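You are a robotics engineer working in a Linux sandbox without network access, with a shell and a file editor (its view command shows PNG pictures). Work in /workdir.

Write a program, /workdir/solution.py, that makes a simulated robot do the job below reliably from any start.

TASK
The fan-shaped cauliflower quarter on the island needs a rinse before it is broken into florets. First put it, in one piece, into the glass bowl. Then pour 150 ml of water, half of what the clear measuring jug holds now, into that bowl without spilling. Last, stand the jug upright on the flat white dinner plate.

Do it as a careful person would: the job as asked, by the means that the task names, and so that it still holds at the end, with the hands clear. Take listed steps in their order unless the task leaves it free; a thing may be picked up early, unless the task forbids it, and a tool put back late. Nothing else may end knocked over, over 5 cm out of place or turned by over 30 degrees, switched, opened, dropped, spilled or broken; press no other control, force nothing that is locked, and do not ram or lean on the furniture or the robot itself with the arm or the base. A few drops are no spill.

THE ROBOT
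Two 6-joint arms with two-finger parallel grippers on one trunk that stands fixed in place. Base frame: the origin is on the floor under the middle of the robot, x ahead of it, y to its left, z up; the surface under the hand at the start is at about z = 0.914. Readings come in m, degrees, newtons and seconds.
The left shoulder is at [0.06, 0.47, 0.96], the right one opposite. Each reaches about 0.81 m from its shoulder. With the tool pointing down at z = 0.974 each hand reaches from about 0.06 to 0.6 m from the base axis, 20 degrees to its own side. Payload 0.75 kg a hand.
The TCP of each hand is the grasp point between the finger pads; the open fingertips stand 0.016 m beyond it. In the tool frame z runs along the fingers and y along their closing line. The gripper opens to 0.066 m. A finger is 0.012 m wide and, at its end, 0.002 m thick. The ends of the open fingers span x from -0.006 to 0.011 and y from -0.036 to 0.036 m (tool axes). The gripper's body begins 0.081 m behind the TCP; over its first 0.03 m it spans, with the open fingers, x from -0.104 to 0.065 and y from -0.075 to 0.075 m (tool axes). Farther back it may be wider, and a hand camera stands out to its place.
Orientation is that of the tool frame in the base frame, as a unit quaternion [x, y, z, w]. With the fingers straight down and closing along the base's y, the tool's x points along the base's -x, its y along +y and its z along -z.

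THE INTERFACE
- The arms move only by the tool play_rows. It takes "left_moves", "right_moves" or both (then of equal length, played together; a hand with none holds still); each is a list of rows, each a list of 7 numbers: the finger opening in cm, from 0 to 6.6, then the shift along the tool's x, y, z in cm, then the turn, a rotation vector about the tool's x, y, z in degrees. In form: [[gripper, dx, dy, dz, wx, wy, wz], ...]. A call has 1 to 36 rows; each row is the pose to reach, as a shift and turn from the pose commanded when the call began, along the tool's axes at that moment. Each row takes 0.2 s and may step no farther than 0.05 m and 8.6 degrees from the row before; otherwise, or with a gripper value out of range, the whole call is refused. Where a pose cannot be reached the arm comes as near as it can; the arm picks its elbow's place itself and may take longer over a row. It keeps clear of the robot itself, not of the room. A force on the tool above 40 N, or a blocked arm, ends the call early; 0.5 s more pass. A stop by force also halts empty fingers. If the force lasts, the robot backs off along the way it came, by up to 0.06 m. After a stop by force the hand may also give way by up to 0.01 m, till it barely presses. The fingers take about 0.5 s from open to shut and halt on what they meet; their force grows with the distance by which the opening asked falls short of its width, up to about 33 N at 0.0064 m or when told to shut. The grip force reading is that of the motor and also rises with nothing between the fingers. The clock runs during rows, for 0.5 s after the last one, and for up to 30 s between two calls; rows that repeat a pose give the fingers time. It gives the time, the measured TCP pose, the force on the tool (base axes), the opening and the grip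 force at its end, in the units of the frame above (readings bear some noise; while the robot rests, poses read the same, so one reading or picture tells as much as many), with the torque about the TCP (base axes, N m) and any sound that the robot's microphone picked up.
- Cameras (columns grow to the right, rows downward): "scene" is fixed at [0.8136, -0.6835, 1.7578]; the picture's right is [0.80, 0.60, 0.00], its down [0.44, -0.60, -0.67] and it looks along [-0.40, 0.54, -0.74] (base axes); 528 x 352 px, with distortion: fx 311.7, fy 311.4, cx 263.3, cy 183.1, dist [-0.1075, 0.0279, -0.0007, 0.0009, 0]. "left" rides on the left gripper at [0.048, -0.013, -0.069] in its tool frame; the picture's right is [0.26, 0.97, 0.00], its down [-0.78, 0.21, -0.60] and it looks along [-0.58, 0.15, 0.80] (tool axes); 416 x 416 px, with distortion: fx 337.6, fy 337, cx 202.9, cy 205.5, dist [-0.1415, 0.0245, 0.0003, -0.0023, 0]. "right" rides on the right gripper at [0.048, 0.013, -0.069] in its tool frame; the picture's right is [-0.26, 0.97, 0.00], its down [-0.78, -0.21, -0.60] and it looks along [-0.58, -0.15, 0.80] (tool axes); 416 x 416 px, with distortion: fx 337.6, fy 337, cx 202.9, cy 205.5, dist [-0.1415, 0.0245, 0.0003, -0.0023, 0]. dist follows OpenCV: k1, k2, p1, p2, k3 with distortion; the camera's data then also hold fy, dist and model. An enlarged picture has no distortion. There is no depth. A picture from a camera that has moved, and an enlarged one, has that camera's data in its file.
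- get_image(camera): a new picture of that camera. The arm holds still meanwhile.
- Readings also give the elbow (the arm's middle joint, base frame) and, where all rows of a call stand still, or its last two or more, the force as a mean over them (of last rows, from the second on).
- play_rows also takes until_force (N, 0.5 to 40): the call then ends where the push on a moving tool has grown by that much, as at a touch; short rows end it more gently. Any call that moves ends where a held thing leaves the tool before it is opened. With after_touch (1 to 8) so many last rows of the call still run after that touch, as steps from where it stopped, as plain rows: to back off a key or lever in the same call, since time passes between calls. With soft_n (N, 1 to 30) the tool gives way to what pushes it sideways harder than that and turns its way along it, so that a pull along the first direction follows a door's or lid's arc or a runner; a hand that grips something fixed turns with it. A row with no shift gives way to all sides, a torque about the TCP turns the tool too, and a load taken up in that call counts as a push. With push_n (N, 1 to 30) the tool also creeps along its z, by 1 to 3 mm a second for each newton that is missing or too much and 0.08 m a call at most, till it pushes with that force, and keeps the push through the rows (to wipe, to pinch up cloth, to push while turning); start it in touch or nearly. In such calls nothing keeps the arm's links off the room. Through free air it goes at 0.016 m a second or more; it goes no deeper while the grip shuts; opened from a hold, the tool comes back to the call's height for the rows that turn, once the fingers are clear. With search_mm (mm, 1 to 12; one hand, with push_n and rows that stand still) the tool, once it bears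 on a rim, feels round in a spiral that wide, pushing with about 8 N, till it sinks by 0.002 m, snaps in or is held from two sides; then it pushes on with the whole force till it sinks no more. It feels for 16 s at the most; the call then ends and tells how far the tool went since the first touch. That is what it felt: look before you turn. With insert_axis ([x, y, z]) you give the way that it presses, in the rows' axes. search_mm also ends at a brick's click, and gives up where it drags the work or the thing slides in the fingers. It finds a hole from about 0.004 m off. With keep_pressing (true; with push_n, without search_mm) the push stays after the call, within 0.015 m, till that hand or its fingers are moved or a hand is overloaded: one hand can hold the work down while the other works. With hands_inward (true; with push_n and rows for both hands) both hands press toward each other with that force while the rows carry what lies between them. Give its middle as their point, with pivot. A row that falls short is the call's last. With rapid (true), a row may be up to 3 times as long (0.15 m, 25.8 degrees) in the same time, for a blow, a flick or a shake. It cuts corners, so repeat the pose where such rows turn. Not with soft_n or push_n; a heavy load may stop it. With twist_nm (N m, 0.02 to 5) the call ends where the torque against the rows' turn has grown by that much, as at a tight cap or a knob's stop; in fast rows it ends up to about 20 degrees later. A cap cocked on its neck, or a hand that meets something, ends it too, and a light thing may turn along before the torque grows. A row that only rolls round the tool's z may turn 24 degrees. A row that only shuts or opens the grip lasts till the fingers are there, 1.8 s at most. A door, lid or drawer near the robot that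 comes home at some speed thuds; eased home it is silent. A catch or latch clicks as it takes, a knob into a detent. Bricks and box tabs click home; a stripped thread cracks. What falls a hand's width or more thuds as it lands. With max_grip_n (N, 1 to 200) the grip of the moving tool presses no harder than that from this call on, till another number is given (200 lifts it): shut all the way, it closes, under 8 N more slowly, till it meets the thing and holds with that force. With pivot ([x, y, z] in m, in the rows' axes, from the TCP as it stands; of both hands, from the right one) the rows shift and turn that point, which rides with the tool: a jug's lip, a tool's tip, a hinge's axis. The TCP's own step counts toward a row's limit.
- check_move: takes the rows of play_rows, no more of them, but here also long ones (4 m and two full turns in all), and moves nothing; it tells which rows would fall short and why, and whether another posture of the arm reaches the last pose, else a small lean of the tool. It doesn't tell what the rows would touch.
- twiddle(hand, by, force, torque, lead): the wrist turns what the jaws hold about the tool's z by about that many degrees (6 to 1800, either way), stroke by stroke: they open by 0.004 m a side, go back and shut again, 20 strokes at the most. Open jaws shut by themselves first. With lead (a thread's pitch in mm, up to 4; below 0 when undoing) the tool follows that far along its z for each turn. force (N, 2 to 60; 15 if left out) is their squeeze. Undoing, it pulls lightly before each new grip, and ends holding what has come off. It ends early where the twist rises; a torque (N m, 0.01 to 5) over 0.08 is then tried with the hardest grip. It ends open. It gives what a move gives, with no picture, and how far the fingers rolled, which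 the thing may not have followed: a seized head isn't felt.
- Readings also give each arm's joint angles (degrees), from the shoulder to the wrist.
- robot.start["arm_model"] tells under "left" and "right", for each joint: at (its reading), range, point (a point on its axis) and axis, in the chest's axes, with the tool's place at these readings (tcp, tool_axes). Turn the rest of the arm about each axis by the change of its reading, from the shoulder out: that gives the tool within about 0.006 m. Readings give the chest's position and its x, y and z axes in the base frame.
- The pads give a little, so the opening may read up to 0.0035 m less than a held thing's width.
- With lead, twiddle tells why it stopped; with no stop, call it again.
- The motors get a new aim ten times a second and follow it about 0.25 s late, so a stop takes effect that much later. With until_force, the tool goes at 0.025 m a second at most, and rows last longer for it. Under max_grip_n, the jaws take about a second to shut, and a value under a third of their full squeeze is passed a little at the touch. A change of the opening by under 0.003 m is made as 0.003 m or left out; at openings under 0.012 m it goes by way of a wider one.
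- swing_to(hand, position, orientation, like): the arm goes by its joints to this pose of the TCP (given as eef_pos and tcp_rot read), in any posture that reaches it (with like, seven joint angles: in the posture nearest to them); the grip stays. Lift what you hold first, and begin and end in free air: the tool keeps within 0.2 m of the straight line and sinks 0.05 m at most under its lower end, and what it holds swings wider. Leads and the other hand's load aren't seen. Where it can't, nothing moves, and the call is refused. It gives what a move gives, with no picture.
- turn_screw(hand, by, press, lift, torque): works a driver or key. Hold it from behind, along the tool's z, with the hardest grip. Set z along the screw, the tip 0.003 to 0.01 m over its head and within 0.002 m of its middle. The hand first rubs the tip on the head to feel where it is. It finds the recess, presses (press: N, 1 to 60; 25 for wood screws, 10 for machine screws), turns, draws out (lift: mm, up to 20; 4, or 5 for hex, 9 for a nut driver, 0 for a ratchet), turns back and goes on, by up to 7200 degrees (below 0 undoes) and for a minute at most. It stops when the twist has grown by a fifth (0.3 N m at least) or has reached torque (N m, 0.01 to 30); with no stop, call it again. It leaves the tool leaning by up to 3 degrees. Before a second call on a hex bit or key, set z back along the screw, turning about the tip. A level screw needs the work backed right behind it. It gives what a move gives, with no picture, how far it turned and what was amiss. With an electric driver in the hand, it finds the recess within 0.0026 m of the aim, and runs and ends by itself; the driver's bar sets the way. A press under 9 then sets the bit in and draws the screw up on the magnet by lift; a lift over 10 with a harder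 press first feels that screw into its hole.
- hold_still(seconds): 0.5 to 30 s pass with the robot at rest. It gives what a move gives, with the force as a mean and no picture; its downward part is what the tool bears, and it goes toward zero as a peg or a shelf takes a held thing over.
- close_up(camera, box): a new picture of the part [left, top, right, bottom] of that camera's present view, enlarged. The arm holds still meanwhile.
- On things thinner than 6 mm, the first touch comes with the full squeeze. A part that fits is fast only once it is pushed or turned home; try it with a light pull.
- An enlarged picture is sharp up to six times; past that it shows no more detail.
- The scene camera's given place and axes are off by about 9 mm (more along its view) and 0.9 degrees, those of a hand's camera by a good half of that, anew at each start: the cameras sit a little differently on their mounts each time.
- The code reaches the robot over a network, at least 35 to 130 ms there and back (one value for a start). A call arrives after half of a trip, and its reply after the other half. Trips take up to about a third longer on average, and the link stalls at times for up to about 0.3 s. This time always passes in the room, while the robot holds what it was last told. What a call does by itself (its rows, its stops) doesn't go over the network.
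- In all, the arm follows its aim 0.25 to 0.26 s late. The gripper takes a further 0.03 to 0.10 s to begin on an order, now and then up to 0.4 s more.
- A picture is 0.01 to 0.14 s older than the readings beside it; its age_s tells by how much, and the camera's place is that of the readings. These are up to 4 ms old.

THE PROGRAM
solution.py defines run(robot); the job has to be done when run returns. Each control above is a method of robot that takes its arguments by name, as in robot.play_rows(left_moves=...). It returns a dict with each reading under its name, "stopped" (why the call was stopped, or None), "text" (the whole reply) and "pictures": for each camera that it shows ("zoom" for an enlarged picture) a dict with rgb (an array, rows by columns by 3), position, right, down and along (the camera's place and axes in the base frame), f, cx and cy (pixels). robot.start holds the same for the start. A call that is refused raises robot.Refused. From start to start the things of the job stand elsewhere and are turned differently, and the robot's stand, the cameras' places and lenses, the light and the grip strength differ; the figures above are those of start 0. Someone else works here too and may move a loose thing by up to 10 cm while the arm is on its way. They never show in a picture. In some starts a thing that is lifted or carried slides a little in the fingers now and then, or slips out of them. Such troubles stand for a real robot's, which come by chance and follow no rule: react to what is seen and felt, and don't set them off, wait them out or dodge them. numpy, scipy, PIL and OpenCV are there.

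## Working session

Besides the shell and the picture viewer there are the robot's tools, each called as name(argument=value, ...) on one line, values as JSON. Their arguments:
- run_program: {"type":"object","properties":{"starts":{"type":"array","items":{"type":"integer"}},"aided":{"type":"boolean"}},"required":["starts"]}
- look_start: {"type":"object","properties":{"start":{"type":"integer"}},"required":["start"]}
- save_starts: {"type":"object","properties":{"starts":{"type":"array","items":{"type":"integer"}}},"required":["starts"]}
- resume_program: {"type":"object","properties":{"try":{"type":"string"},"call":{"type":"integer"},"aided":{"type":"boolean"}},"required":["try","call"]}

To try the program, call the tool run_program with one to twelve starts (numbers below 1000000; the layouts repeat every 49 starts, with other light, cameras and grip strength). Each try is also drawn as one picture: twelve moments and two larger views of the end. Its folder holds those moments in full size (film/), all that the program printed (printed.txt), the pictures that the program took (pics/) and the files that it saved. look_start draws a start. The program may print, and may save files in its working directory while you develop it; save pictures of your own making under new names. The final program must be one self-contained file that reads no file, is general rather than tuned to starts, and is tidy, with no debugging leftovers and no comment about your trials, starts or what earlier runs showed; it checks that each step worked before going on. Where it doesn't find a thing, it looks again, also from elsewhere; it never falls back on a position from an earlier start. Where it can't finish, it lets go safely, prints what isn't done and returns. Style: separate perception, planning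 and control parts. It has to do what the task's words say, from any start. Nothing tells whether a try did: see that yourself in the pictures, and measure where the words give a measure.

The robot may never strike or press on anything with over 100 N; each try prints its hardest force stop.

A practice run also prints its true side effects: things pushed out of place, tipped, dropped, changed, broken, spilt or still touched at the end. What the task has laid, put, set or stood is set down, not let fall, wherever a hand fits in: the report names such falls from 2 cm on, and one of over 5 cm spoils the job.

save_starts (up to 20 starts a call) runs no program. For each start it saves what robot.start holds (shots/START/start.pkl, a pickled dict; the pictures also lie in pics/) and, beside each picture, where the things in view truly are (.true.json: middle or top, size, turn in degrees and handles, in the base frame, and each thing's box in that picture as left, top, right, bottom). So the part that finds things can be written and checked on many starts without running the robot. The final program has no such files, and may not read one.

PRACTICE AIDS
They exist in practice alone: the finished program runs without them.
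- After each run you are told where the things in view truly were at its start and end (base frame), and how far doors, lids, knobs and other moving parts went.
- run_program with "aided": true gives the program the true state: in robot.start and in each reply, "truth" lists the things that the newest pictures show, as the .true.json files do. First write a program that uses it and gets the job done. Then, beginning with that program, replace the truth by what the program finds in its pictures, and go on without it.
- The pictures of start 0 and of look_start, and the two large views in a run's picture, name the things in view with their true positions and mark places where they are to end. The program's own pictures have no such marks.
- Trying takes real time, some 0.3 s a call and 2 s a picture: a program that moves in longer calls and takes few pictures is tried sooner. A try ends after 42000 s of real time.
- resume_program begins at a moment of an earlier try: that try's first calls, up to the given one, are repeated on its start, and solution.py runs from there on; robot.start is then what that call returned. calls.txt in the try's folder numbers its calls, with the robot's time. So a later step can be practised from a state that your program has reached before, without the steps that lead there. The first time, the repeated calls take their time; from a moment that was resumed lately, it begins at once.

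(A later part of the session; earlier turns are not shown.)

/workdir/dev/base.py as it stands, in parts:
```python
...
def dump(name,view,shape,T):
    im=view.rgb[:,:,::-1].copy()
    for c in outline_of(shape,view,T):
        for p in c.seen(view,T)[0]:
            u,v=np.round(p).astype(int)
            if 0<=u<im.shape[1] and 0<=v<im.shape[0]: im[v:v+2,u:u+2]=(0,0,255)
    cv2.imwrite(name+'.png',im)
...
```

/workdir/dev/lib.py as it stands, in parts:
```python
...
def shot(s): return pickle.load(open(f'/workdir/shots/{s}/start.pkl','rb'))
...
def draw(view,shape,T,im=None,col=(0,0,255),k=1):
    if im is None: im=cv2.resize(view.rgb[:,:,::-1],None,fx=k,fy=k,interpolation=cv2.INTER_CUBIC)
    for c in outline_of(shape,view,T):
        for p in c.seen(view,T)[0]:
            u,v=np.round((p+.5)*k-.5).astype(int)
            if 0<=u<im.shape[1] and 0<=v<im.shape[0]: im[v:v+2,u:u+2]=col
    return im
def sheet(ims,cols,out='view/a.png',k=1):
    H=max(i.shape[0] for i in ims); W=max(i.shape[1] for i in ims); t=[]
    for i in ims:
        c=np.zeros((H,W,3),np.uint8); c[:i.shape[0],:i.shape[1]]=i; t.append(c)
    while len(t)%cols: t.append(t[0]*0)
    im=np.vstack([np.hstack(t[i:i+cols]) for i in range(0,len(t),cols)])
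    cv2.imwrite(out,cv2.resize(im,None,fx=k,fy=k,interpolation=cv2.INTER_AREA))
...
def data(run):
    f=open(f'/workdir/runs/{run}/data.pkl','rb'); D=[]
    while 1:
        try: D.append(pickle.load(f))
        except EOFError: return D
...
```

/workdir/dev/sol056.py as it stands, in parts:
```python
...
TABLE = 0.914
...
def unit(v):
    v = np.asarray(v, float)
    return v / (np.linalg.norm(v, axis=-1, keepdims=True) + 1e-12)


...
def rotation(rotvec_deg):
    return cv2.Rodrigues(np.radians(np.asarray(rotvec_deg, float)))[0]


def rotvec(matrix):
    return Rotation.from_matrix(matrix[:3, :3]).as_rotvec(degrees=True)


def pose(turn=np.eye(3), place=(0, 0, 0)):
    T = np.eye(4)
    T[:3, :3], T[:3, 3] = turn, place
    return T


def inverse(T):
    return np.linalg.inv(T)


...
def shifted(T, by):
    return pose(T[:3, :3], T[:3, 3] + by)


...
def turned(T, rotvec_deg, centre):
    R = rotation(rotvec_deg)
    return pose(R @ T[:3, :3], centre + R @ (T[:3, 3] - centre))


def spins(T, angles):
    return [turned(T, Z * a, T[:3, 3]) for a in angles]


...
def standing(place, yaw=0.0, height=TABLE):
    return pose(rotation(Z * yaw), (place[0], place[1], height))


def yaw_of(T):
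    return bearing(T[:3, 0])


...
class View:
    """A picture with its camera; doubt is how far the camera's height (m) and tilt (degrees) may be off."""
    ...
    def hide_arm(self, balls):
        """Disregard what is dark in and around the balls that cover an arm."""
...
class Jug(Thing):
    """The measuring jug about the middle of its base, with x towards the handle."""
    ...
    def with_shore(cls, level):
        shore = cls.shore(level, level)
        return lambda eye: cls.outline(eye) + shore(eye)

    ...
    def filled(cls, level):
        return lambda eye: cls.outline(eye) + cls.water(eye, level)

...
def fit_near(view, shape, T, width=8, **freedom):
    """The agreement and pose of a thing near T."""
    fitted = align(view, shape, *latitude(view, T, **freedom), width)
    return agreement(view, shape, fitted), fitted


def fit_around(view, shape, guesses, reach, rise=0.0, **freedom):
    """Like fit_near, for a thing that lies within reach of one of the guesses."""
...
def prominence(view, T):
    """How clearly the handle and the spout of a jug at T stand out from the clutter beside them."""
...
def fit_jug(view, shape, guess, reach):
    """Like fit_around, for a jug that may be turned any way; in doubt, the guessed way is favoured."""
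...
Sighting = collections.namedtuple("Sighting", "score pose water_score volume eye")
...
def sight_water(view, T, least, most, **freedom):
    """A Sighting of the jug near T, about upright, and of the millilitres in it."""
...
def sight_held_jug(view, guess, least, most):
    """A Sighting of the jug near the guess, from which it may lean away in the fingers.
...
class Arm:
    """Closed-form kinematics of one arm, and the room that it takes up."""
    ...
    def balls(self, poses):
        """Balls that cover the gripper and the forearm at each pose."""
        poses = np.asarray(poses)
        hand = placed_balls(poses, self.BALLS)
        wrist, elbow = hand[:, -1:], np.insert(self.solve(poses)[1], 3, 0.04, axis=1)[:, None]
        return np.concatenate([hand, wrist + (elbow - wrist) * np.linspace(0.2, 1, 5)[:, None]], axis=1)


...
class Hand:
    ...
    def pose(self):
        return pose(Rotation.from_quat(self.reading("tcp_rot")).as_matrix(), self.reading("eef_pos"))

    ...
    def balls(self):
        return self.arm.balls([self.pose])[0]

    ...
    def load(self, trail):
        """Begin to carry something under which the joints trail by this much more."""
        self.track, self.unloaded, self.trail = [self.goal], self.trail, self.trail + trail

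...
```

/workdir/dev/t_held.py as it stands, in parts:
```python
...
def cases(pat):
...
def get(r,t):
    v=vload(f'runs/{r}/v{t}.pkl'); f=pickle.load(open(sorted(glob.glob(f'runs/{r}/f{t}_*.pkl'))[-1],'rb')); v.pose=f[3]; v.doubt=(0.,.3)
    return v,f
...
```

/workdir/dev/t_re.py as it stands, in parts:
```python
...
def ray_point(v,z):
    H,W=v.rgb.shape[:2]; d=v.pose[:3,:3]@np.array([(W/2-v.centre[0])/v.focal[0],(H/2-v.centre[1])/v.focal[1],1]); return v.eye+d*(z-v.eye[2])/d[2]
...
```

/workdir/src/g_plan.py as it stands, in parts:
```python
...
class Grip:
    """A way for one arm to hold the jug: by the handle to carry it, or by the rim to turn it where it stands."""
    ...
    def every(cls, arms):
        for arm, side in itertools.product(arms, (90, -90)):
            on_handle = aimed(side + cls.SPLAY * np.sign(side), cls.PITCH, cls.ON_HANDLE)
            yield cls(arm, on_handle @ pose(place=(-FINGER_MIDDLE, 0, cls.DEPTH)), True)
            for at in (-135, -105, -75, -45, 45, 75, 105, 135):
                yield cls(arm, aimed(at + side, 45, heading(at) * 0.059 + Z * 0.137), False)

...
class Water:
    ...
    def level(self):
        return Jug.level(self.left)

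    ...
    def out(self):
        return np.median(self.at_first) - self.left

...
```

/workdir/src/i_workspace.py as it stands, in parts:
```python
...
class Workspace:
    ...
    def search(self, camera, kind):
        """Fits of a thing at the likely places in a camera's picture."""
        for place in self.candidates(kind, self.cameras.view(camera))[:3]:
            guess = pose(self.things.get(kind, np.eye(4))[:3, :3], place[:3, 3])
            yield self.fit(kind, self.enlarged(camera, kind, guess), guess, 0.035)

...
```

```bash
cd /workdir; cat > dev/t_re3.py <<'E'
exec(open('dev/t_re.py').read().split("def work")[0])
arm=Arm('left',shot(9)); grip=[g for g in Grip.every([arm]) if g.carries]
def work(a):
    f,yaw,seed=a; rng=np.random.default_rng(seed)
    v=View(load(f)); v.doubt=(0.,.3); z=TABLE+.052+rng.normal()*.008; p=ray_point(v,z+.072)+rng.normal(size=3)*.004
    g=standing(p,yaw+rng.normal()*2,z)@pose(rotation(rng.normal(size=3)*1.5))
    tool=min((g@k.tool for k in grip),key=lambda T:-T[1,3]+T[1,2])
    v.hide_arm(arm.balls([shifted(tool,rng.normal(size=3)*.01)])[0])
    v.pose=turned(v.pose,rng.normal(size=3)*(.5,.5,0),p)
    s=sight_held_jug(v,g,70,362); im=draw(v,Jug.with_shore(Jug.level(s.volume)),s.pose); im[v.hidden,0]=150
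    return f,s,im
if __name__=='__main__':
    jobs=[(f'runs/056_start107/pics/{n}_zoom.png',-132,k+n) for n in (202,206,211) for k in range(8)]
    with Pool(2) as p: R=p.map(work,jobs)
    for f,s,_ in R: print(f[-12:],f'{s.score:.2f} {s.water_score:.2f} {s.volume:.0f} ml z {s.pose[2,3]-TABLE:.3f} y {rotvec(inverse(standing(np.zeros(3),yaw_of(s.pose)))@s.pose).round(1)} yaw {yaw_of(s.pose):.0f}')
    sheet([R[i][2] for i in (0,8,16)]+[cv2.imread(f'runs/056_start107/pics/{n}_zoom.png') for n in (201,205,210)],3)
E
python dev/t_re3.py
```

```text
202_zoom.png 0.56 0.79 242 ml z 0.053 y [-3.  -1.7 -0. ] yaw -139
202_zoom.png 0.66 0.83 233 ml z 0.060 y [-0.5  1.   0. ] yaw -117
202_zoom.png 0.70 0.82 231 ml z 0.062 y [-1.3  0.8  0. ] yaw -115
202_zoom.png 0.62 0.82 270 ml z 0.047 y [-3.9 -1.5 -0.1] yaw -115
202_zoom.png 0.70 0.83 230 ml z 0.063 y [-1.4  0.3  0. ] yaw -131
202_zoom.png 0.75 0.83 229 ml z 0.063 y [-2.7  0.6  0. ] yaw -131
202_zoom.png 0.68 0.84 234 ml z 0.059 y [-1.9  0.9  0. ] yaw -125
202_zoom.png 0.57 0.69 241 ml z 0.052 y [-3.6 -1.9 -0.1] yaw -137
206_zoom.png 0.70 0.80 231 ml z 0.065 y [-1.3  0.1  0. ] yaw -131
206_zoom.png 0.74 0.82 230 ml z 0.065 y [-2.5  0.5  0. ] yaw -131
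206_zoom.png 0.68 0.82 235 ml z 0.061 y [-1.8  0.9  0. ] yaw -126
206_zoom.png 0.56 0.74 277 ml z 0.050 y [-5.  -2.5 -0.1] yaw -122
206_zoom.png 0.64 0.79 235 ml z 0.063 y [-2.2  0.4  0. ] yaw -131
206_zoom.png 0.66 0.81 282 ml z 0.048 y [-4.2 -2.2 -0.1] yaw -115
206_zoom.png 0.69 0.74 232 ml z 0.064 y [-2.6 -0.1 -0. ] yaw -116
206_zoom.png 0.58 0.82 276 ml z 0.051 y [-4.  -3.2 -0.1] yaw -122
211_zoom.png 0.66 0.81 290 ml z 0.050 y [-4.2 -2.6 -0.1] yaw -115
211_zoom.png 0.69 0.73 230 ml z 0.065 y [-2.6 -0.4 -0. ] yaw -116
211_zoom.png 0.57 0.82 283 ml z 0.054 y [-4.  -3.3 -0.1] yaw -122
211_zoom.png 0.64 0.81 289 ml z 0.053 y [-4.2 -3.2 -0.1] yaw -115
211_zoom.png 0.69 0.81 230 ml z 0.068 y [-1.8 -0.1 -0. ] yaw -131
211_zoom.png 0.64 0.81 288 ml z 0.050 y [-4.3 -2.3 -0.1] yaw -115
211_zoom.png 0.61 0.80 287 ml z 0.050 y [-3.7 -1.8 -0.1] yaw -118
211_zoom.png 0.70 0.81 232 ml z 0.065 y [-0.9 -0.  -0. ] yaw -116
```

View /workdir/view/a.png

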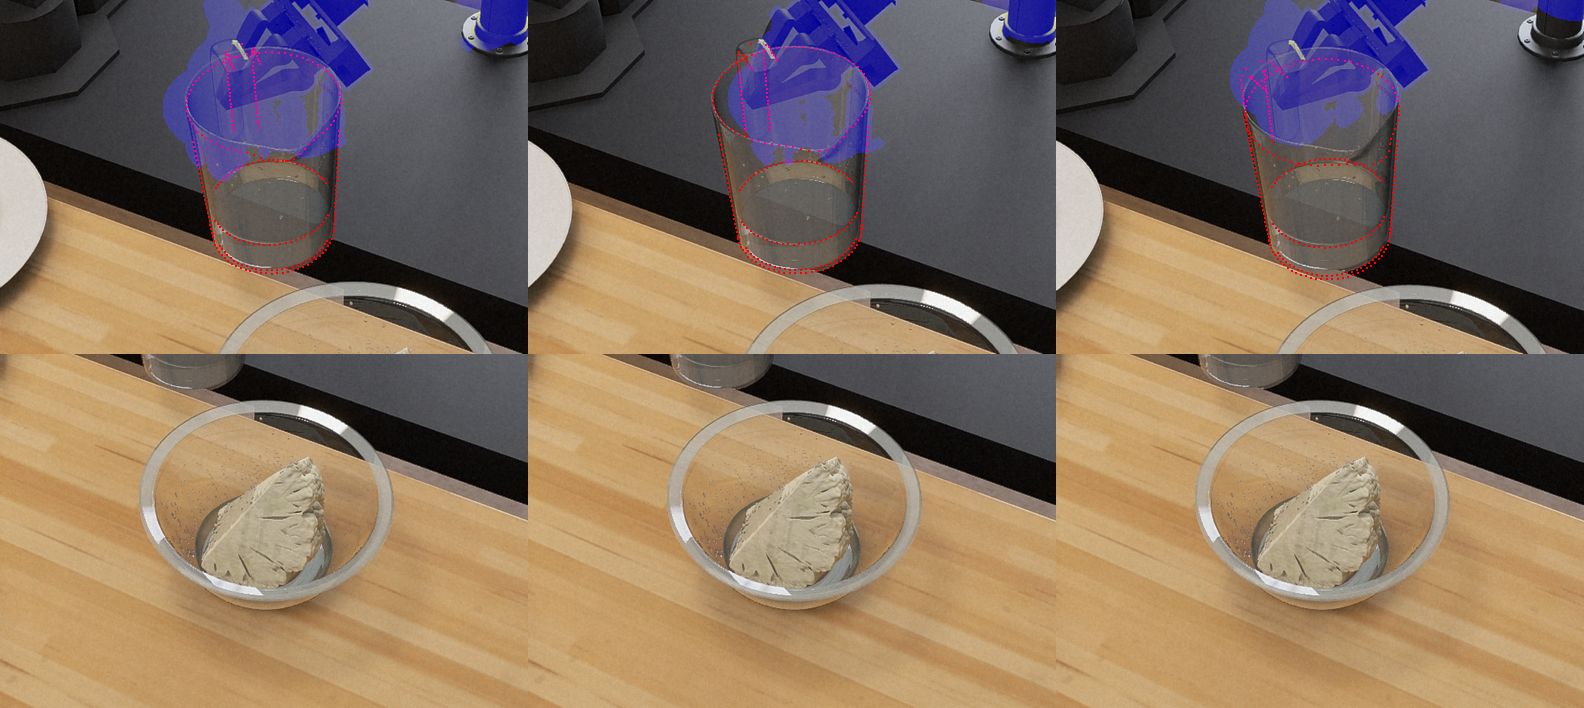

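```bash
cd /workdir; nproc; sed -n '/^def agreement/,/^def latitude/p' src/c_edges.py; sed -n '/def shows/,/def hide_arm/p' src/c_edges.py; cat > dev/t_mask.py <<'E'
exec(open('dev/t_held.py').read().split("def work")[0])
def work(a):
    f=pickle.load(open(sorted(glob.glob(f'runs/{a[0]}/f{a[1]}_*.pkl'))[-1],'rb'))
    v,f=get(*a); t0=time.process_time(); s=sight_held_jug(v,f[1],*f[4])
    if a[1][-1]=='s': v.hidden[:]=False
    u=sight_held_jug(v,f[1],*f[4]) if a[1][-1]=='s' else s
    return a,(tuple(s),tuple(u),time.process_time()-t0,f[1])
if __name__=='__main__':
    C=[c for p in sys.argv[1:] for c in cases(f'runs/{p}*')]
    jobs=[(r,e[1]) for r,ev in C for k,e in enumerate(ev) if e[0]=='held' and not (k and ev[k-1][0]=='held' and ev[k-1][1][-1]==e[1][-1] and abs(ev[k-1][4]-e[4])<4)]
    print(len(jobs),flush=True)
    with Pool(2) as p: R=dict(p.map(work,jobs))
    pickle.dump((C,R),open('/tmp/mask.pkl','wb'))
    for r,ev in C:
        o=[]
        for e in ev:
            if e[0]=='tilt': o.append('/')
            elif e[0]=='held' and (r,e[1]) in R:
                s,u=(Sighting(*x) for x in R[r,e[1]][:2]); q=lambda s:s.score+.5*s.water_score
                o.append(f"{'' if e[1][-1]=='s' else 'o'}{s.volume:.0f}"+(f"[{q(s):.2f}>{u.volume:.0f},{q(u):.2f}]" if abs(s.volume-u.volume)>5 else ''))
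        print(r[-3:],*o)
    print('time',np.mean([v[2] for v in R.values()]))
E
timeout 570 python dev/t_mask.py 051 049 048
```

```text
2
def agreement(view, shape, T, slack=1):
    """How well (0 to 1) the shape's outline at pose T lies on the picture's edges."""
    total = count = 0
    for curve in outline_of(shape, view, T):
        pixels, normals = curve.seen(view, T)
        total += view.edge_profiles(pixels, normals, curve.kind, slack).max(axis=1).sum()
        count += np.where(view.shows(pixels), 1.0, 0.3).sum()
    return total / max(count, 1)


def settle(view, parts, spread, widest):
    """The unknowns x that pull outlines onto the picture's edges, sought ever more narrowly from widest pixels down.

    Each part is a shape and a function that gives its pose for x, which is expected at 0 with the given spread.
    """
    spread = np.asarray(spread, float)
    x = np.zeros(len(spread))
    for width in (w for w in (12, 10, 8, 6, 4, 3, 2, 1.5, 1, 1) if w <= widest):
        offsets = np.arange(-int(3 * width), int(3 * width) + 1)
        slopes, profiles = [], []
        for shape, placed in parts:
            T = placed(x * spread)
            nudged = [placed((x + 0.01 * e) * spread) for e in np.eye(len(x))]
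            for curve in outline_of(shape, view, T):
                pixels, normals = curve.seen(view, T)
                moved = view.project(np.array([apply(N, curve.points) for N in nudged])) - pixels
                slopes.append(np.sum(moved * normals, axis=2).T / 0.01)
                profiles.append(view.edge_profiles(pixels, normals, curve.kind, offsets[-1]))
        slope, profile = np.vstack(slopes), np.vstack(profiles)
        step = np.zeros(len(x))
        for _ in range(5):
            pull = profile * np.exp(-0.5 * ((offsets - (slope @ step)[:, None]) / width) ** 2)
            mass = pull.sum(axis=1) + 1e-9
            weight = 0.3 * mass / (mass + 0.3) / width ** 2
            target = pull @ offsets / mass
            step = np.linalg.solve(slope.T @ (slope * weight[:, None]) + np.eye(len(x)),
                                   slope.T @ (weight * target) - x)
        x = x + step
    return x * spread


def align(view, shape, placed, spread, widest):
    """The pose placed(x) at which one shape's outline settles on the picture's edges."""
    return placed(settle(view, [(shape, placed)], spread, widest))


def scan(view, shape, guesses, reach, step, keep):
    """Slide each guessed pose over a level grid; the best places, well apart, come first."""
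    middle = apply(guesses[0], np.vstack([c.points for c in outline_of(shape, view, guesses[0])]).mean(axis=0))
    slack = max(1, round(0.6 * step * view.scale(middle)))
    xs, ys = (np.arange(-r, r + step / 2, step) for r in np.broadcast_to(reach, 2))
    grid = np.stack(np.broadcast_arrays(xs[:, None], ys, 0.0), -1).reshape(-1, 3)
    grid = grid[view.frames(view.project(middle + grid), -0.3 * view.size[1])]
    tiles = np.round(grid / 0.2) @ (1000, 1, 0)
    scores, maps = np.zeros((len(guesses), len(grid))), {}
    for (i, guess), tile in itertools.product(enumerate(guesses), np.unique(tiles)):
        shifts = grid[tiles == tile]
        T = shifted(guess, shifts.mean(axis=0))
        total = count = 0
        for curve in outline_of(shape, view, T):
            if curve.kind not in maps:
                maps[curve.kind] = view.edge_maps(curve.kind, slack)
            normals = curve.seen(view, T)[1][::2]
            direction = np.round(np.arctan2(normals[:, 1], normals[:, 0]) * 6 / np.pi).astype(int) % 12
            pixels = view.project(apply(guess, curve.points[::2]) + shifts[:, None])
            u, v = np.moveaxis(np.clip(pixels + 0.5, 0, view.size - 1).astype(int), -1, 0)
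            shown = view.shows(pixels)
            total = total + np.sum(maps[curve.kind][direction, v, u] * shown, axis=1)
            count = count + np.sum(np.where(shown, 1.0, 0.4), axis=1)
        scores[i, tiles == tile] = total / count
    found = []
    while len(found) < keep and scores.size and scores.max() > 0:
        i, j = np.unravel_index(scores.argmax(), scores.shape)
        found.append((scores[i, j], shifted(guesses[i], grid[j])))
        alike = np.array([gap(guesses[i], g)[1] < 25 for g in guesses])
        scores[np.ix_(alike, np.linalg.norm(grid - grid[j], axis=1) < 4 * step)] = 0
    return found


    def shows(self, pixels):
        u, v = np.moveaxis(np.clip(pixels, 0, self.size - 1).astype(int), -1, 0)
        return self.frames(pixels) & ~self.hidden[v, u]

    def sample(self, pixels, image=None):
        image = self.log if image is None else image
        grid = pixels.reshape(len(pixels), -1, 2).astype(np.float32)
        values = cv2.remap(image, grid, None, cv2.INTER_LINEAR, borderMode=cv2.BORDER_REPLICATE)
        return values.reshape(pixels.shape[:-1] + image.shape[2:])

    def edge_profiles(self, pixels, normals, kind, reach):
        """Edge strength (0 to 1) at each offset from -reach to reach along the normals."""
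        across = np.arange(-reach - 4, reach + 5)
        line = pixels[:, None] + across[None, :, None] * normals[:, None]
        sideways = normals[:, None, ::-1] * (1, -1)
        strip = np.mean([self.sample(line + s * sideways) for s in (-3, -1.5, 0, 1.5, 3)], axis=0)
        if kind is LINE:
            slope = ndimage.gaussian_filter1d(strip, 0.8, axis=1, order=1)
            bend = ndimage.correlate1d(strip, [-0.3, -0.15, 0.9, -0.15, -0.3], axis=1)
            energy = np.sqrt(np.mean(slope ** 2 + bend ** 2, axis=2))
            half = 0.025
        else:
            energy = np.maximum(-ndimage.gaussian_filter1d(strip @ kind, 0.8, axis=1, order=1), 0)
            half = 0.04
        crest = energy / (ndimage.maximum_filter1d(energy, 5, axis=1) + 1e-9)
        strength = energy ** 2 / (energy ** 2 + half ** 2) * crest ** 4
        return (strength * self.shows(line))[:, 4:-4]

    def edge_maps(self, kind, slack):
        """For each of 12 directions of the normal, how clearly such an edge passes within slack pixels."""
        if kind not in self.edges:
            image = self.log if kind is LINE else self.log @ np.float32(kind)[:, None]
            du, dv, duu, duv, dvv = (ndimage.gaussian_filter(image, (0.7, 0.7, 0), order=order) for order in
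                                     ((0, 1, 0), (1, 0, 0), (0, 2, 0), (1, 1, 0), (2, 0, 0)))
            maps = []
            for c, s, _ in heading(np.arange(12) * 30.0).astype(np.float32):
                stroke = np.zeros((7, 7), np.float32)
                for k in np.linspace(-3, 3, 13):
                    stroke[round(3 + k * c), round(3 - k * s)] += 1 / 13
                slope = cv2.filter2D(c * du + s * dv, -1, stroke)
                if kind is LINE:
                    bend = cv2.filter2D(c * c * duu + 2 * c * s * duv + s * s * dvv, -1, stroke)
                    power = np.mean(slope ** 2 + bend ** 2, axis=2) / 0.025 ** 2
                else:
                    power = np.minimum(slope, 0) ** 2 / 0.04 ** 2
                maps.append(power / (power + 1) * ~self.hidden)
            self.edges[kind] = maps
        disc = cv2.getStructuringElement(cv2.MORPH_ELLIPSE, (2 * slack + 1,) * 2)
        maps = np.array([cv2.dilate(m, disc) for m in self.edges[kind]])
        return maps - 0.35 * (np.roll(maps, 3, axis=0) + np.roll(maps, -3, axis=0))


class Curve:
    """Points on an edge, each with the edge's direction and a direction that leads outwards."""

    def __init__(self, points, along, outward, kind):
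        self.points, self.along, self.outward, self.kind = points, along, outward, kind

    @classmethod
    def through(cls, corners, inside, kind, spacing=0.003):
        """The polyline through the corners; inside is a point on its inner side."""
        corners = np.asarray(corners, float)
        points, along = [], []
        for a, b in zip(corners, corners[1:]):
            count = max(1, round(np.linalg.norm(b - a) / spacing))
            points += [a + (b - a) * (i + 0.5) / count for i in range(count)]
            along += [unit(b - a)] * count
        return cls(np.array(points), np.array(along), unit(np.array(points) - inside), kind)

    @classmethod
    def ring(cls, radius, height, kind, count=72):
        outward = heading(np.arange(count) * 360 / count)
        points = outward * np.reshape(radius, (-1, 1)) + Z * height
        return cls(points, unit(np.roll(points, -1, 0) - np.roll(points, 1, 0)), outward, kind)

    def part(self, keep, outward=None):
        outward = self.outward[keep] if outward is None else np.tile(outward, (keep.sum(), 1))
        return Curve(self.points[keep], self.along[keep], outward, self.kind)

    def tube(self, eye, axis, half_along_axis, half_across):
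        """The two edges that the eye sees of a bar of oval section which follows this curve."""
        sideways = unit(np.cross(self.along, eye - self.points))
        across = np.cross(self.along, axis)
        edge = ((sideways @ axis)[:, None] * axis * half_along_axis ** 2
                + np.sum(sideways * across, axis=1, keepdims=True) * across * half_across ** 2)
        edge /= np.sqrt(np.sum(edge * sideways, axis=1, keepdims=True))
        return [Curve(self.points + s * edge, self.along, s * sideways, self.kind) for s in (-1, 1)]

    def seen(self, view, T):
        """Pixels and outward normals of the curve on a thing at pose T."""
        pixels, ahead, out = view.project(apply(T, [self.points, self.points + 1e-4 * self.along,
                                                    self.points + 1e-4 * self.outward]))
        normals = unit(ahead - pixels)[:, ::-1] * (1, -1)
        flip = np.sum(normals * (out - pixels), axis=1) < 0
        return pixels, np.where(flip[:, None], -normals, normals)


def outline_of(shape, view, T):
    return shape(apply(inverse(T), view.eye))


def agreement(view, shape, T, slack=1):
    """How well (0 to 1) the shape's outline at pose T lies on the picture's edges."""
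    total = count = 0
    for curve in outline_of(shape, view, T):
        pixels, normals = curve.seen(view, T)
        total += view.edge_profiles(pixels, normals, curve.kind, slack).max(axis=1).sum()
        count += np.where(view.shows(pixels), 1.0, 0.3).sum()
    return total / max(count, 1)


def settle(view, parts, spread, widest):
    """The unknowns x that pull outlines onto the picture's edges, sought ever more narrowly from widest pixels down.

    Each part is a shape and a function that gives its pose for x, which is expected at 0 with the given spread.
    """
    spread = np.asarray(spread, float)
    x = np.zeros(len(spread))
    for width in (w for w in (12, 10, 8, 6, 4, 3, 2, 1.5, 1, 1) if w <= widest):
        offsets = np.arange(-int(3 * width), int(3 * width) + 1)
        slopes, profiles = [], []
        for shape, placed in parts:
            T = placed(x * spread)
            nudged = [placed((x + 0.01 * e) * spread) for e in np.eye(len(x))]
            for curve in outline_of(shape, view, T):
                pixels, normals = curve.seen(view, T)
                moved = view.project(np.array([apply(N, curve.points) for N in nudged])) - pixels
                slopes.append(np.sum(moved * normals, axis=2).T / 0.01)
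                profiles.append(view.edge_profiles(pixels, normals, curve.kind, offsets[-1]))
        slope, profile = np.vstack(slopes), np.vstack(profiles)
        step = np.zeros(len(x))
        for _ in range(5):
            pull = profile * np.exp(-0.5 * ((offsets - (slope @ step)[:, None]) / width) ** 2)
            mass = pull.sum(axis=1) + 1e-9
            weight = 0.3 * mass / (mass + 0.3) / width ** 2
            target = pull @ offsets / mass
            step = np.linalg.solve(slope.T @ (slope * weight[:, None]) + np.eye(len(x)),
                                   slope.T @ (weight * target) - x)
        x = x + step
    return x * spread


def align(view, shape, placed, spread, widest):
    """The pose placed(x) at which one shape's outline settles on the picture's edges."""
    return placed(settle(view, [(shape, placed)], spread, widest))


def scan(view, shape, guesses, reach, step, keep):
    """Slide each guessed pose over a level grid; the best places, well apart, come first."""
    middle = apply(guesses[0], np.vstack([c.points for c in outline_of(shape, view, guesses[0])]).mean(axis=0))
    slack = max(1, round(0.6 * step * view.scale(middle)))
    xs, ys = (np.arange(-r, r + step / 2, step) for r in np.broadcast_to(reach, 2))
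    grid = np.stack(np.broadcast_arrays(xs[:, None], ys, 0.0), -1).reshape(-1, 3)
    grid = grid[view.frames(view.project(middle + grid), -0.3 * view.size[1])]
    tiles = np.round(grid / 0.2) @ (1000, 1, 0)
    scores, maps = np.zeros((len(guesses), len(grid))), {}
    for (i, guess), tile in itertools.product(enumerate(guesses), np.unique(tiles)):
        shifts = grid[tiles == tile]
        T = shifted(guess, shifts.mean(axis=0))
        total = count = 0
        for curve in outline_of(shape, view, T):
            if curve.kind not in maps:
                maps[curve.kind] = view.edge_maps(curve.kind, slack)
            normals = curve.seen(view, T)[1][::2]
            direction = np.round(np.arctan2(normals[:, 1], normals[:, 0]) * 6 / np.pi).astype(int) % 12
            pixels = view.project(apply(guess, curve.points[::2]) + shifts[:, None])
            u, v = np.moveaxis(np.clip(pixels + 0.5, 0, view.size - 1).astype(int), -1, 0)
            shown = view.shows(pixels)
            total = total + np.sum(maps[curve.kind][direction, v, u] * shown, axis=1)
            count = count + np.sum(np.where(shown, 1.0, 0.4), axis=1)
        scores[i, tiles == tile] = total / count
    found = []
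    while len(found) < keep and scores.size and scores.max() > 0:
        i, j = np.unravel_index(scores.argmax(), scores.shape)
        found.append((scores[i, j], shifted(guesses[i], grid[j])))
        alike = np.array([gap(guesses[i], g)[1] < 25 for g in guesses])
        scores[np.ix_(alike, np.linalg.norm(grid - grid[j], axis=1) < 4 * step)] = 0
    return found


261
100 297 / 201 / 166 149
101 297 / 177 / 156
102 307 o295 308 o294 308 o293 305 o294 / 197 o184 196[0.90>203,0.84] o181 / 160 o128 163 o124 97[0.76>157,0.89]
103 311 / 213 o248 211 o233 / 171 / 163 152
104 312 / 206 202 / 167 171 / 158
t92 311 o302 310 / 195[1.10>203,1.12] 202 / 160 147
t93 300 / 208 / 156 162
t94 317 / 184 / 164 / 158 146
t95 301 / 241[1.09>234,1.15] / 173[1.08>162,1.16] 165 / 145[1.05>138,1.14] 141 4[0.70>139,1.15]
t97 302 / 214 / 186 / 148 133
t98 326[0.81>293,0.70] / 185 158
t99 288[0.97>279,1.00] 310[0.98>286,1.01] 292[0.96>283,1.00] 304[0.95>281,1.00] 298[0.95>308,0.99] / 251 240[1.02>229,1.01] 223 227 / 166 / 136[0.99>147,1.01] 117[1.01>156,1.01] 143 129 147[1.03>135,1.03] 175
t78 300
t79 299 o306 299 o305 / 285 / 202 / 171 / 155
t80 309 / 227 / 175 / 152 138
t82 308 / 283 / 173 /
t83 294 / 212 / 158 152
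t84 308 o300 306 / 230 / 167 / 140[1.03>131,1.16] o137 138[1.05>133,1.17] o138 138 o137 130
t85 307[1.11>302,1.22] / 209 / 186[1.15>181,1.27] / 172[1.16>166,1.27] / 162[1.16>155,1.28] 154[1.03>145,1.17]
t86 308 / 298 / 230 / 169 / 159 156 / 126 / 111 104[0.91>91,0.93]
t87 299 299 o302 / 262 / 192 193 / 163 o172 164 o176 158
t88 299 / 236 / 177 / 157 151
t89 312 313 o305 / 246[1.07>241,1.08] / 181 / 160 158 143
t91 308 / 237 / 182 o181 183 o96 / 160
t61 252[0.75>308,1.15] 256[0.72>307,1.09] 259[0.70>309,1.10] / 161[0.76>200,1.11] o190 206 / 176 / 161 o152 158 o150 / 147 130
t62 299 o304 300 o303 / 259[0.95>249,1.11] o248 245 / 176 o178 176 o178 / 153 148
t64 312 / 223 / 175 / 167 / 133[1.00>124,1.12] 105
t65 308 o303 307 o305 / 250 / 181 / 154 148
t66 310 / 199 / 166 / 149 / 136 137 139[1.09>131,1.20]
t67 302 / 237 / 184 / 164 / 148
t68 301[1.07>306,1.17] 303 / 254[1.06>260,1.20] / 200 / 170 / 159 160 165
t70 306[1.04>312,1.17] 310 o307 / 267 o261 261 o261 / 187 / 161 163 / 151 / 137 143[1.05>134,1.16]
t71 306 / 257 / 177 / 169 / 146 154
t75 309 310 / 216 / 164 / 148 143
t76 288 / 190 / 174[1.12>168,1.22] / 161
t77 289[0.58>307,1.05] 306 306 / 295 / 207 208 / 177 177
time 2.8358131368045987
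```

```bash
cd /workdir; cat dev/ed.py; sed -n '/^class View/,/def shows/p' src/c_edges.py; cat > dev/t_re4.py <<'E'
exec(open('dev/t_re.py').read().split("def work")[0])
import re
def work(a):
    f,held=a; z0=TABLE+(.052 if held else .007)
    v=View(load(f)); p=ray_point(v,z0+0.072); g=standing(p,0,z0)
    if not held:
        return a,sight_water(v,fit_jug(v,Jug.filled(Jug.level(150)),g,0.04)[1],70,360)
    T=fit_around(v,Jug.with_shore(Jug.level(200)),spins(g,range(0,360,30)),0.045,rise=.025,lean=6.,spin=6.)[1]
    T=standing(T[:3,3],0,T[2,3]); c=[fit_near(v,Jug.outline,S,6,rise=.025,lean=6.,spin=6.) for S in spins(T,range(0,360,15))]
    T=max(c,key=lambda r:r[0]+.2*prominence(v,r[1]))[1]
    return a,sight_held_jug(v,standing(T[:3,3],yaw_of(T),T[2,3]),70,360)
def jobs_of(r):
    calls=[l.split() for l in open(r+'/calls.txt')]
    zs=sorted(glob.glob(r+'/pics/*_zoom.png')); ks=[i for i,c in enumerate(calls) if c[3]=='close_up']
    assert len(zs)==len(ks),(len(zs),len(ks))
    pic=dict(zip(ks,zs)); out=[]; last=-99
    for i,c in enumerate(calls):
        if c[3]=='hold_still':
            if calls[i+1][3]!='close_up': out.append('/'); continue
            if all(x[3]=='close_up' for x in calls[i+1:i+4]) and calls[i-1][3]=='play_rows': out.append((pic[i+3],True))
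    out.append((zs[-2],False)); out.append((zs[-1],False)); return out
if __name__=='__main__':
    J={r:jobs_of(r) for p in sys.argv[1:] for r in sorted(glob.glob(f'runs/{p}*'))}
    with Pool(2) as p: R=dict(p.map(work,[j for js in J.values() for j in js if j!='/']))
    for r,js in J.items():
        o=[]
        for j in js:
            if j=='/': o.append('/'); continue
            s=R[j]; y=rotvec(inverse(standing(np.zeros(3),yaw_of(s.pose)))@s.pose)
            o.append(f'{s.volume:.0f}(y{y[1]:.1f}'+(f' {s.score:.2f},{s.water_score:.2f})' if min(s.score,s.water_score)<.65 else ')') if j[1] else f'p{s.volume:.0f}({s.water_score:.2f})')
        print(r[-3:],*o)
E
timeout 570 python dev/t_re4.py 056
```

```text
def sub(p, old, new, n=1):
    p='/workdir/src/'+p if '/' not in p else p
    s=open(p).read(); assert old in s, (p, old[:60]); open(p,'w').write(s.replace(old,new,n))
def block(p, start, end, new):
    p='/workdir/src/'+p if '/' not in p else p
    s=open(p).read(); a=s.index(start); b=len(s) if end is None else s.index(end,a+len(start)); open(p,'w').write(s[:a]+new+s[b:])
class View:
    """A picture with its camera; doubt is how far the camera's height (m) and tilt (degrees) may be off."""

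    def __init__(self, picture, doubt=(0.009, 1.0)):
        self.doubt = doubt
        axes = np.column_stack([picture[k] for k in ("right", "down", "along")])
        self.pose = pose(Rotation.from_matrix(axes).as_matrix(), picture["position"])
        self.focal = np.array([picture["f"], picture.get("fy", picture["f"])], float)
        self.centre = np.array([picture["cx"], picture["cy"]], float)
        self.lens = np.array(picture.get("dist", np.zeros(5)), float)
        self.rgb = np.asarray(picture["rgb"])
        self.size = np.array(self.rgb.shape[1::-1])
        self.log = cv2.GaussianBlur(np.log(self.rgb.astype(np.float32) + 15), (0, 0), 0.6)
        self.hidden = np.zeros(self.rgb.shape[:2], bool)
        self.edges = {}

    @property
    def eye(self):
        return self.pose[:3, 3]

    def halved(self):
        """The same view at half the resolution, in which soft edges are sharper."""
        half = copy.copy(self)
        half.rgb = cv2.resize(self.rgb, None, fx=0.5, fy=0.5, interpolation=cv2.INTER_AREA)
        half.focal, half.centre, half.size = self.focal / 2, self.centre / 2 - 0.25, self.size // 2
        half.log, half.hidden, half.edges = np.log(half.rgb.astype(np.float32) + 15), self.hidden[::2, ::2], {}
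        return half

    def project(self, points):
        local = apply(inverse(self.pose), points)
        depth = np.maximum(local[..., 2], 1e-3)
        x, y = local[..., 0] / depth, local[..., 1] / depth
        k1, k2, p1, p2 = self.lens[:4]
        r2 = np.minimum(x * x + y * y, 2.0)
        scale = 1 + k1 * r2 + k2 * r2 * r2
        u = x * scale + 2 * p1 * x * y + p2 * (r2 + 2 * x * x)
        v = y * scale + p1 * (r2 + 2 * y * y) + 2 * p2 * x * y
        return np.stack([u, v], -1) * self.focal + self.centre

    def hide_arm(self, balls):
        """Disregard what is dark in and around the balls that cover an arm."""
        discs = np.zeros(self.hidden.shape, np.uint8)
        for ball in balls[apply(inverse(self.pose), balls[:, :3])[:, 2] > 0.05]:
            u, v = np.clip(self.project(ball[:3]), -5000, 5000).astype(int).tolist()
            cv2.circle(discs, (u, v), int(self.scale(ball[:3]) * (ball[3] + 0.02)), 1, -1)
        dark = ndimage.binary_opening((discs > 0) & (self.log.max(axis=2) < np.log(110)), iterations=2)
        self.hidden |= ndimage.binary_dilation(dark, iterations=4)

    def hide_solid(self, corners):
        """Disregard the part of the picture that a convex solid covers."""
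        cover = np.zeros(self.hidden.shape, np.uint8)
        cv2.fillConvexPoly(cover, cv2.convexHull(self.project(corners).astype(np.int32)), 1)
        self.hidden |= ndimage.binary_dilation(cover, iterations=5)

    def scale(self, point):
        """Pixels to the metre at a point."""
        return self.focal[0] / max((point - self.eye) @ self.pose[:3, 2], 0.02)

    def frames(self, pixels, margin=2):
        return np.all((pixels > margin) & (pixels < self.size - 1 - margin), axis=-1)

    def shows(self, pixels):
105 302(y-1.9) / 199(y-0.4) / 175(y8.6) / 161(y2.4) / 159(y0.2) / 153(y1.5) p145(0.85) p53(0.00)
106 298(y1.2) / 185(y1.5) / 155(y0.6) p167(0.81) p150(0.78)
107 302(y-2.1) / 228(y0.5) / 123(y-1.0) p121(0.87) p111(0.87)
108 307(y-0.2) / 212(y0.4) / 165(y-0.2) / 156(y0.1) p144(0.81) p107(0.32)
109 288(y-10.8) / 126(y-3.3) p128(0.83) p124(0.82)
110 312(y-0.2) / 214(y-0.5) / 177(y0.6) p164(0.83) p103(0.33)
111 302(y-8.5) / 198(y-1.1) / 154(y-0.3) p145(0.76) p128(0.73)
112 301(y-5.5) / 171(y-0.1) / 154(y0.1) p141(0.79) p134(0.80)
113 303(y-6.1) / 184(y-1.0) 190(y-1.9) / 186(y1.2) / 184(y0.9) / 183(y1.5) / 168(y1.3) / 142(y1.0) p122(0.80) p116(0.79)
114 306(y0.6) / 233(y0.3) / 164(y-0.2) / 144(y-0.6) p135(0.81) p129(0.32)
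115 312(y-3.3) / 169(y0.2) / 162(y2.4) p156(0.84) p152(0.80)
116 307(y0.4) / 240(y1.7) / 169(y0.9) / 152(y1.9) p149(0.67) p134(0.69)
```

```bash
cd /workdir; cat > dev/t_dose3.py <<'E'
exec(open('dev/lib.py').read())
import re
C,R=pickle.load(open('/tmp/mask.pkl','rb')); q=lambda s:s[0]+.5*s[2]
rows=[];first=[]
for r,ev in C:
    log=open('runs/'+r+'/log.txt').read().split('\n'); D={d['n']:d for d in data(r)}
    seq=[];cur=None
    for l in log:
        if m:=re.match(r'\[(\d+)\]\s+level (\w+)',l):
            if cur and (r,m[2]) in R and m[2][-1]=='s' and 'v' not in cur:
                s=max(R[r,m[2]][:2],key=q); cur['v']=s[3]; cur['q']=q(s)
        elif m:=re.search(r'next (\d+\.\d)',l): cur=dict(t=float(m[1])); seq.append(cur)
        elif re.match(r'\[\d+\] take ok',l): cur=None
        elif m:=re.match(r'\[(\d+)\]\s+still',l):
            n=int(m[1]); d=D[n-1]; d0=D[n-2]
            ax=unit(rotvec(d['goal']@inverse(d0['goal']))); cur['e']=rotvec(d['pose']@inverse(d['goal']))@ax
    seq=[s for s in seq if 'v' in s and 'e' in s]
    if seq: first.append((seq[0]['t'],seq[0]['e'],seq[0]['v']))
    for a,b in zip(seq,seq[1:]):
        if a['v']<275 and min(a['q'],b['q'])>1.0: rows.append((b['t']-a['t'],b['e']-a['e'],a['v']-b['v'],a['v']))
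A=np.array(rows); print(len(A))
for name,sel in (('all',A[:,0]>0),('small',A[:,0]<2)):
    B=A[sel]
    for cols in ([0],[0,1]):
        for const in (0,1):
            M=np.c_[B[:,cols],np.ones((len(B),const))]; k=np.linalg.lstsq(M,B[:,2],rcond=None)[0]; res=B[:,2]-M@k
            print(name,len(B),cols,const,k.round(1),res.std().round(1),res.max().round(1),res.min().round(1))
print('de sd',A[:,1].std())
E
python dev/t_dose3.py
```

```text
68
all 68 [0] 0 [16.1] 8.3 27.3 -19.0
all 68 [0] 1 [14.9  3. ] 8.2 25.2 -18.7
all 68 [0, 1] 0 [16.2  9.4] 6.9 22.2 -16.9
all 68 [0, 1] 1 [15.7  9.2  1.4] 6.9 21.4 -17.0
small 39 [0] 0 [17.3] 7.7 26.3 -13.2
small 39 [0] 1 [10.4  7.9] 7.4 23.9 -11.0
small 39 [0, 1] 0 [16.6  9.8] 6.2 21.8 -13.2
small 39 [0, 1] 1 [10.5  9.5  7. ] 5.8 19.8 -9.2
de sd 0.4889117986943099
```

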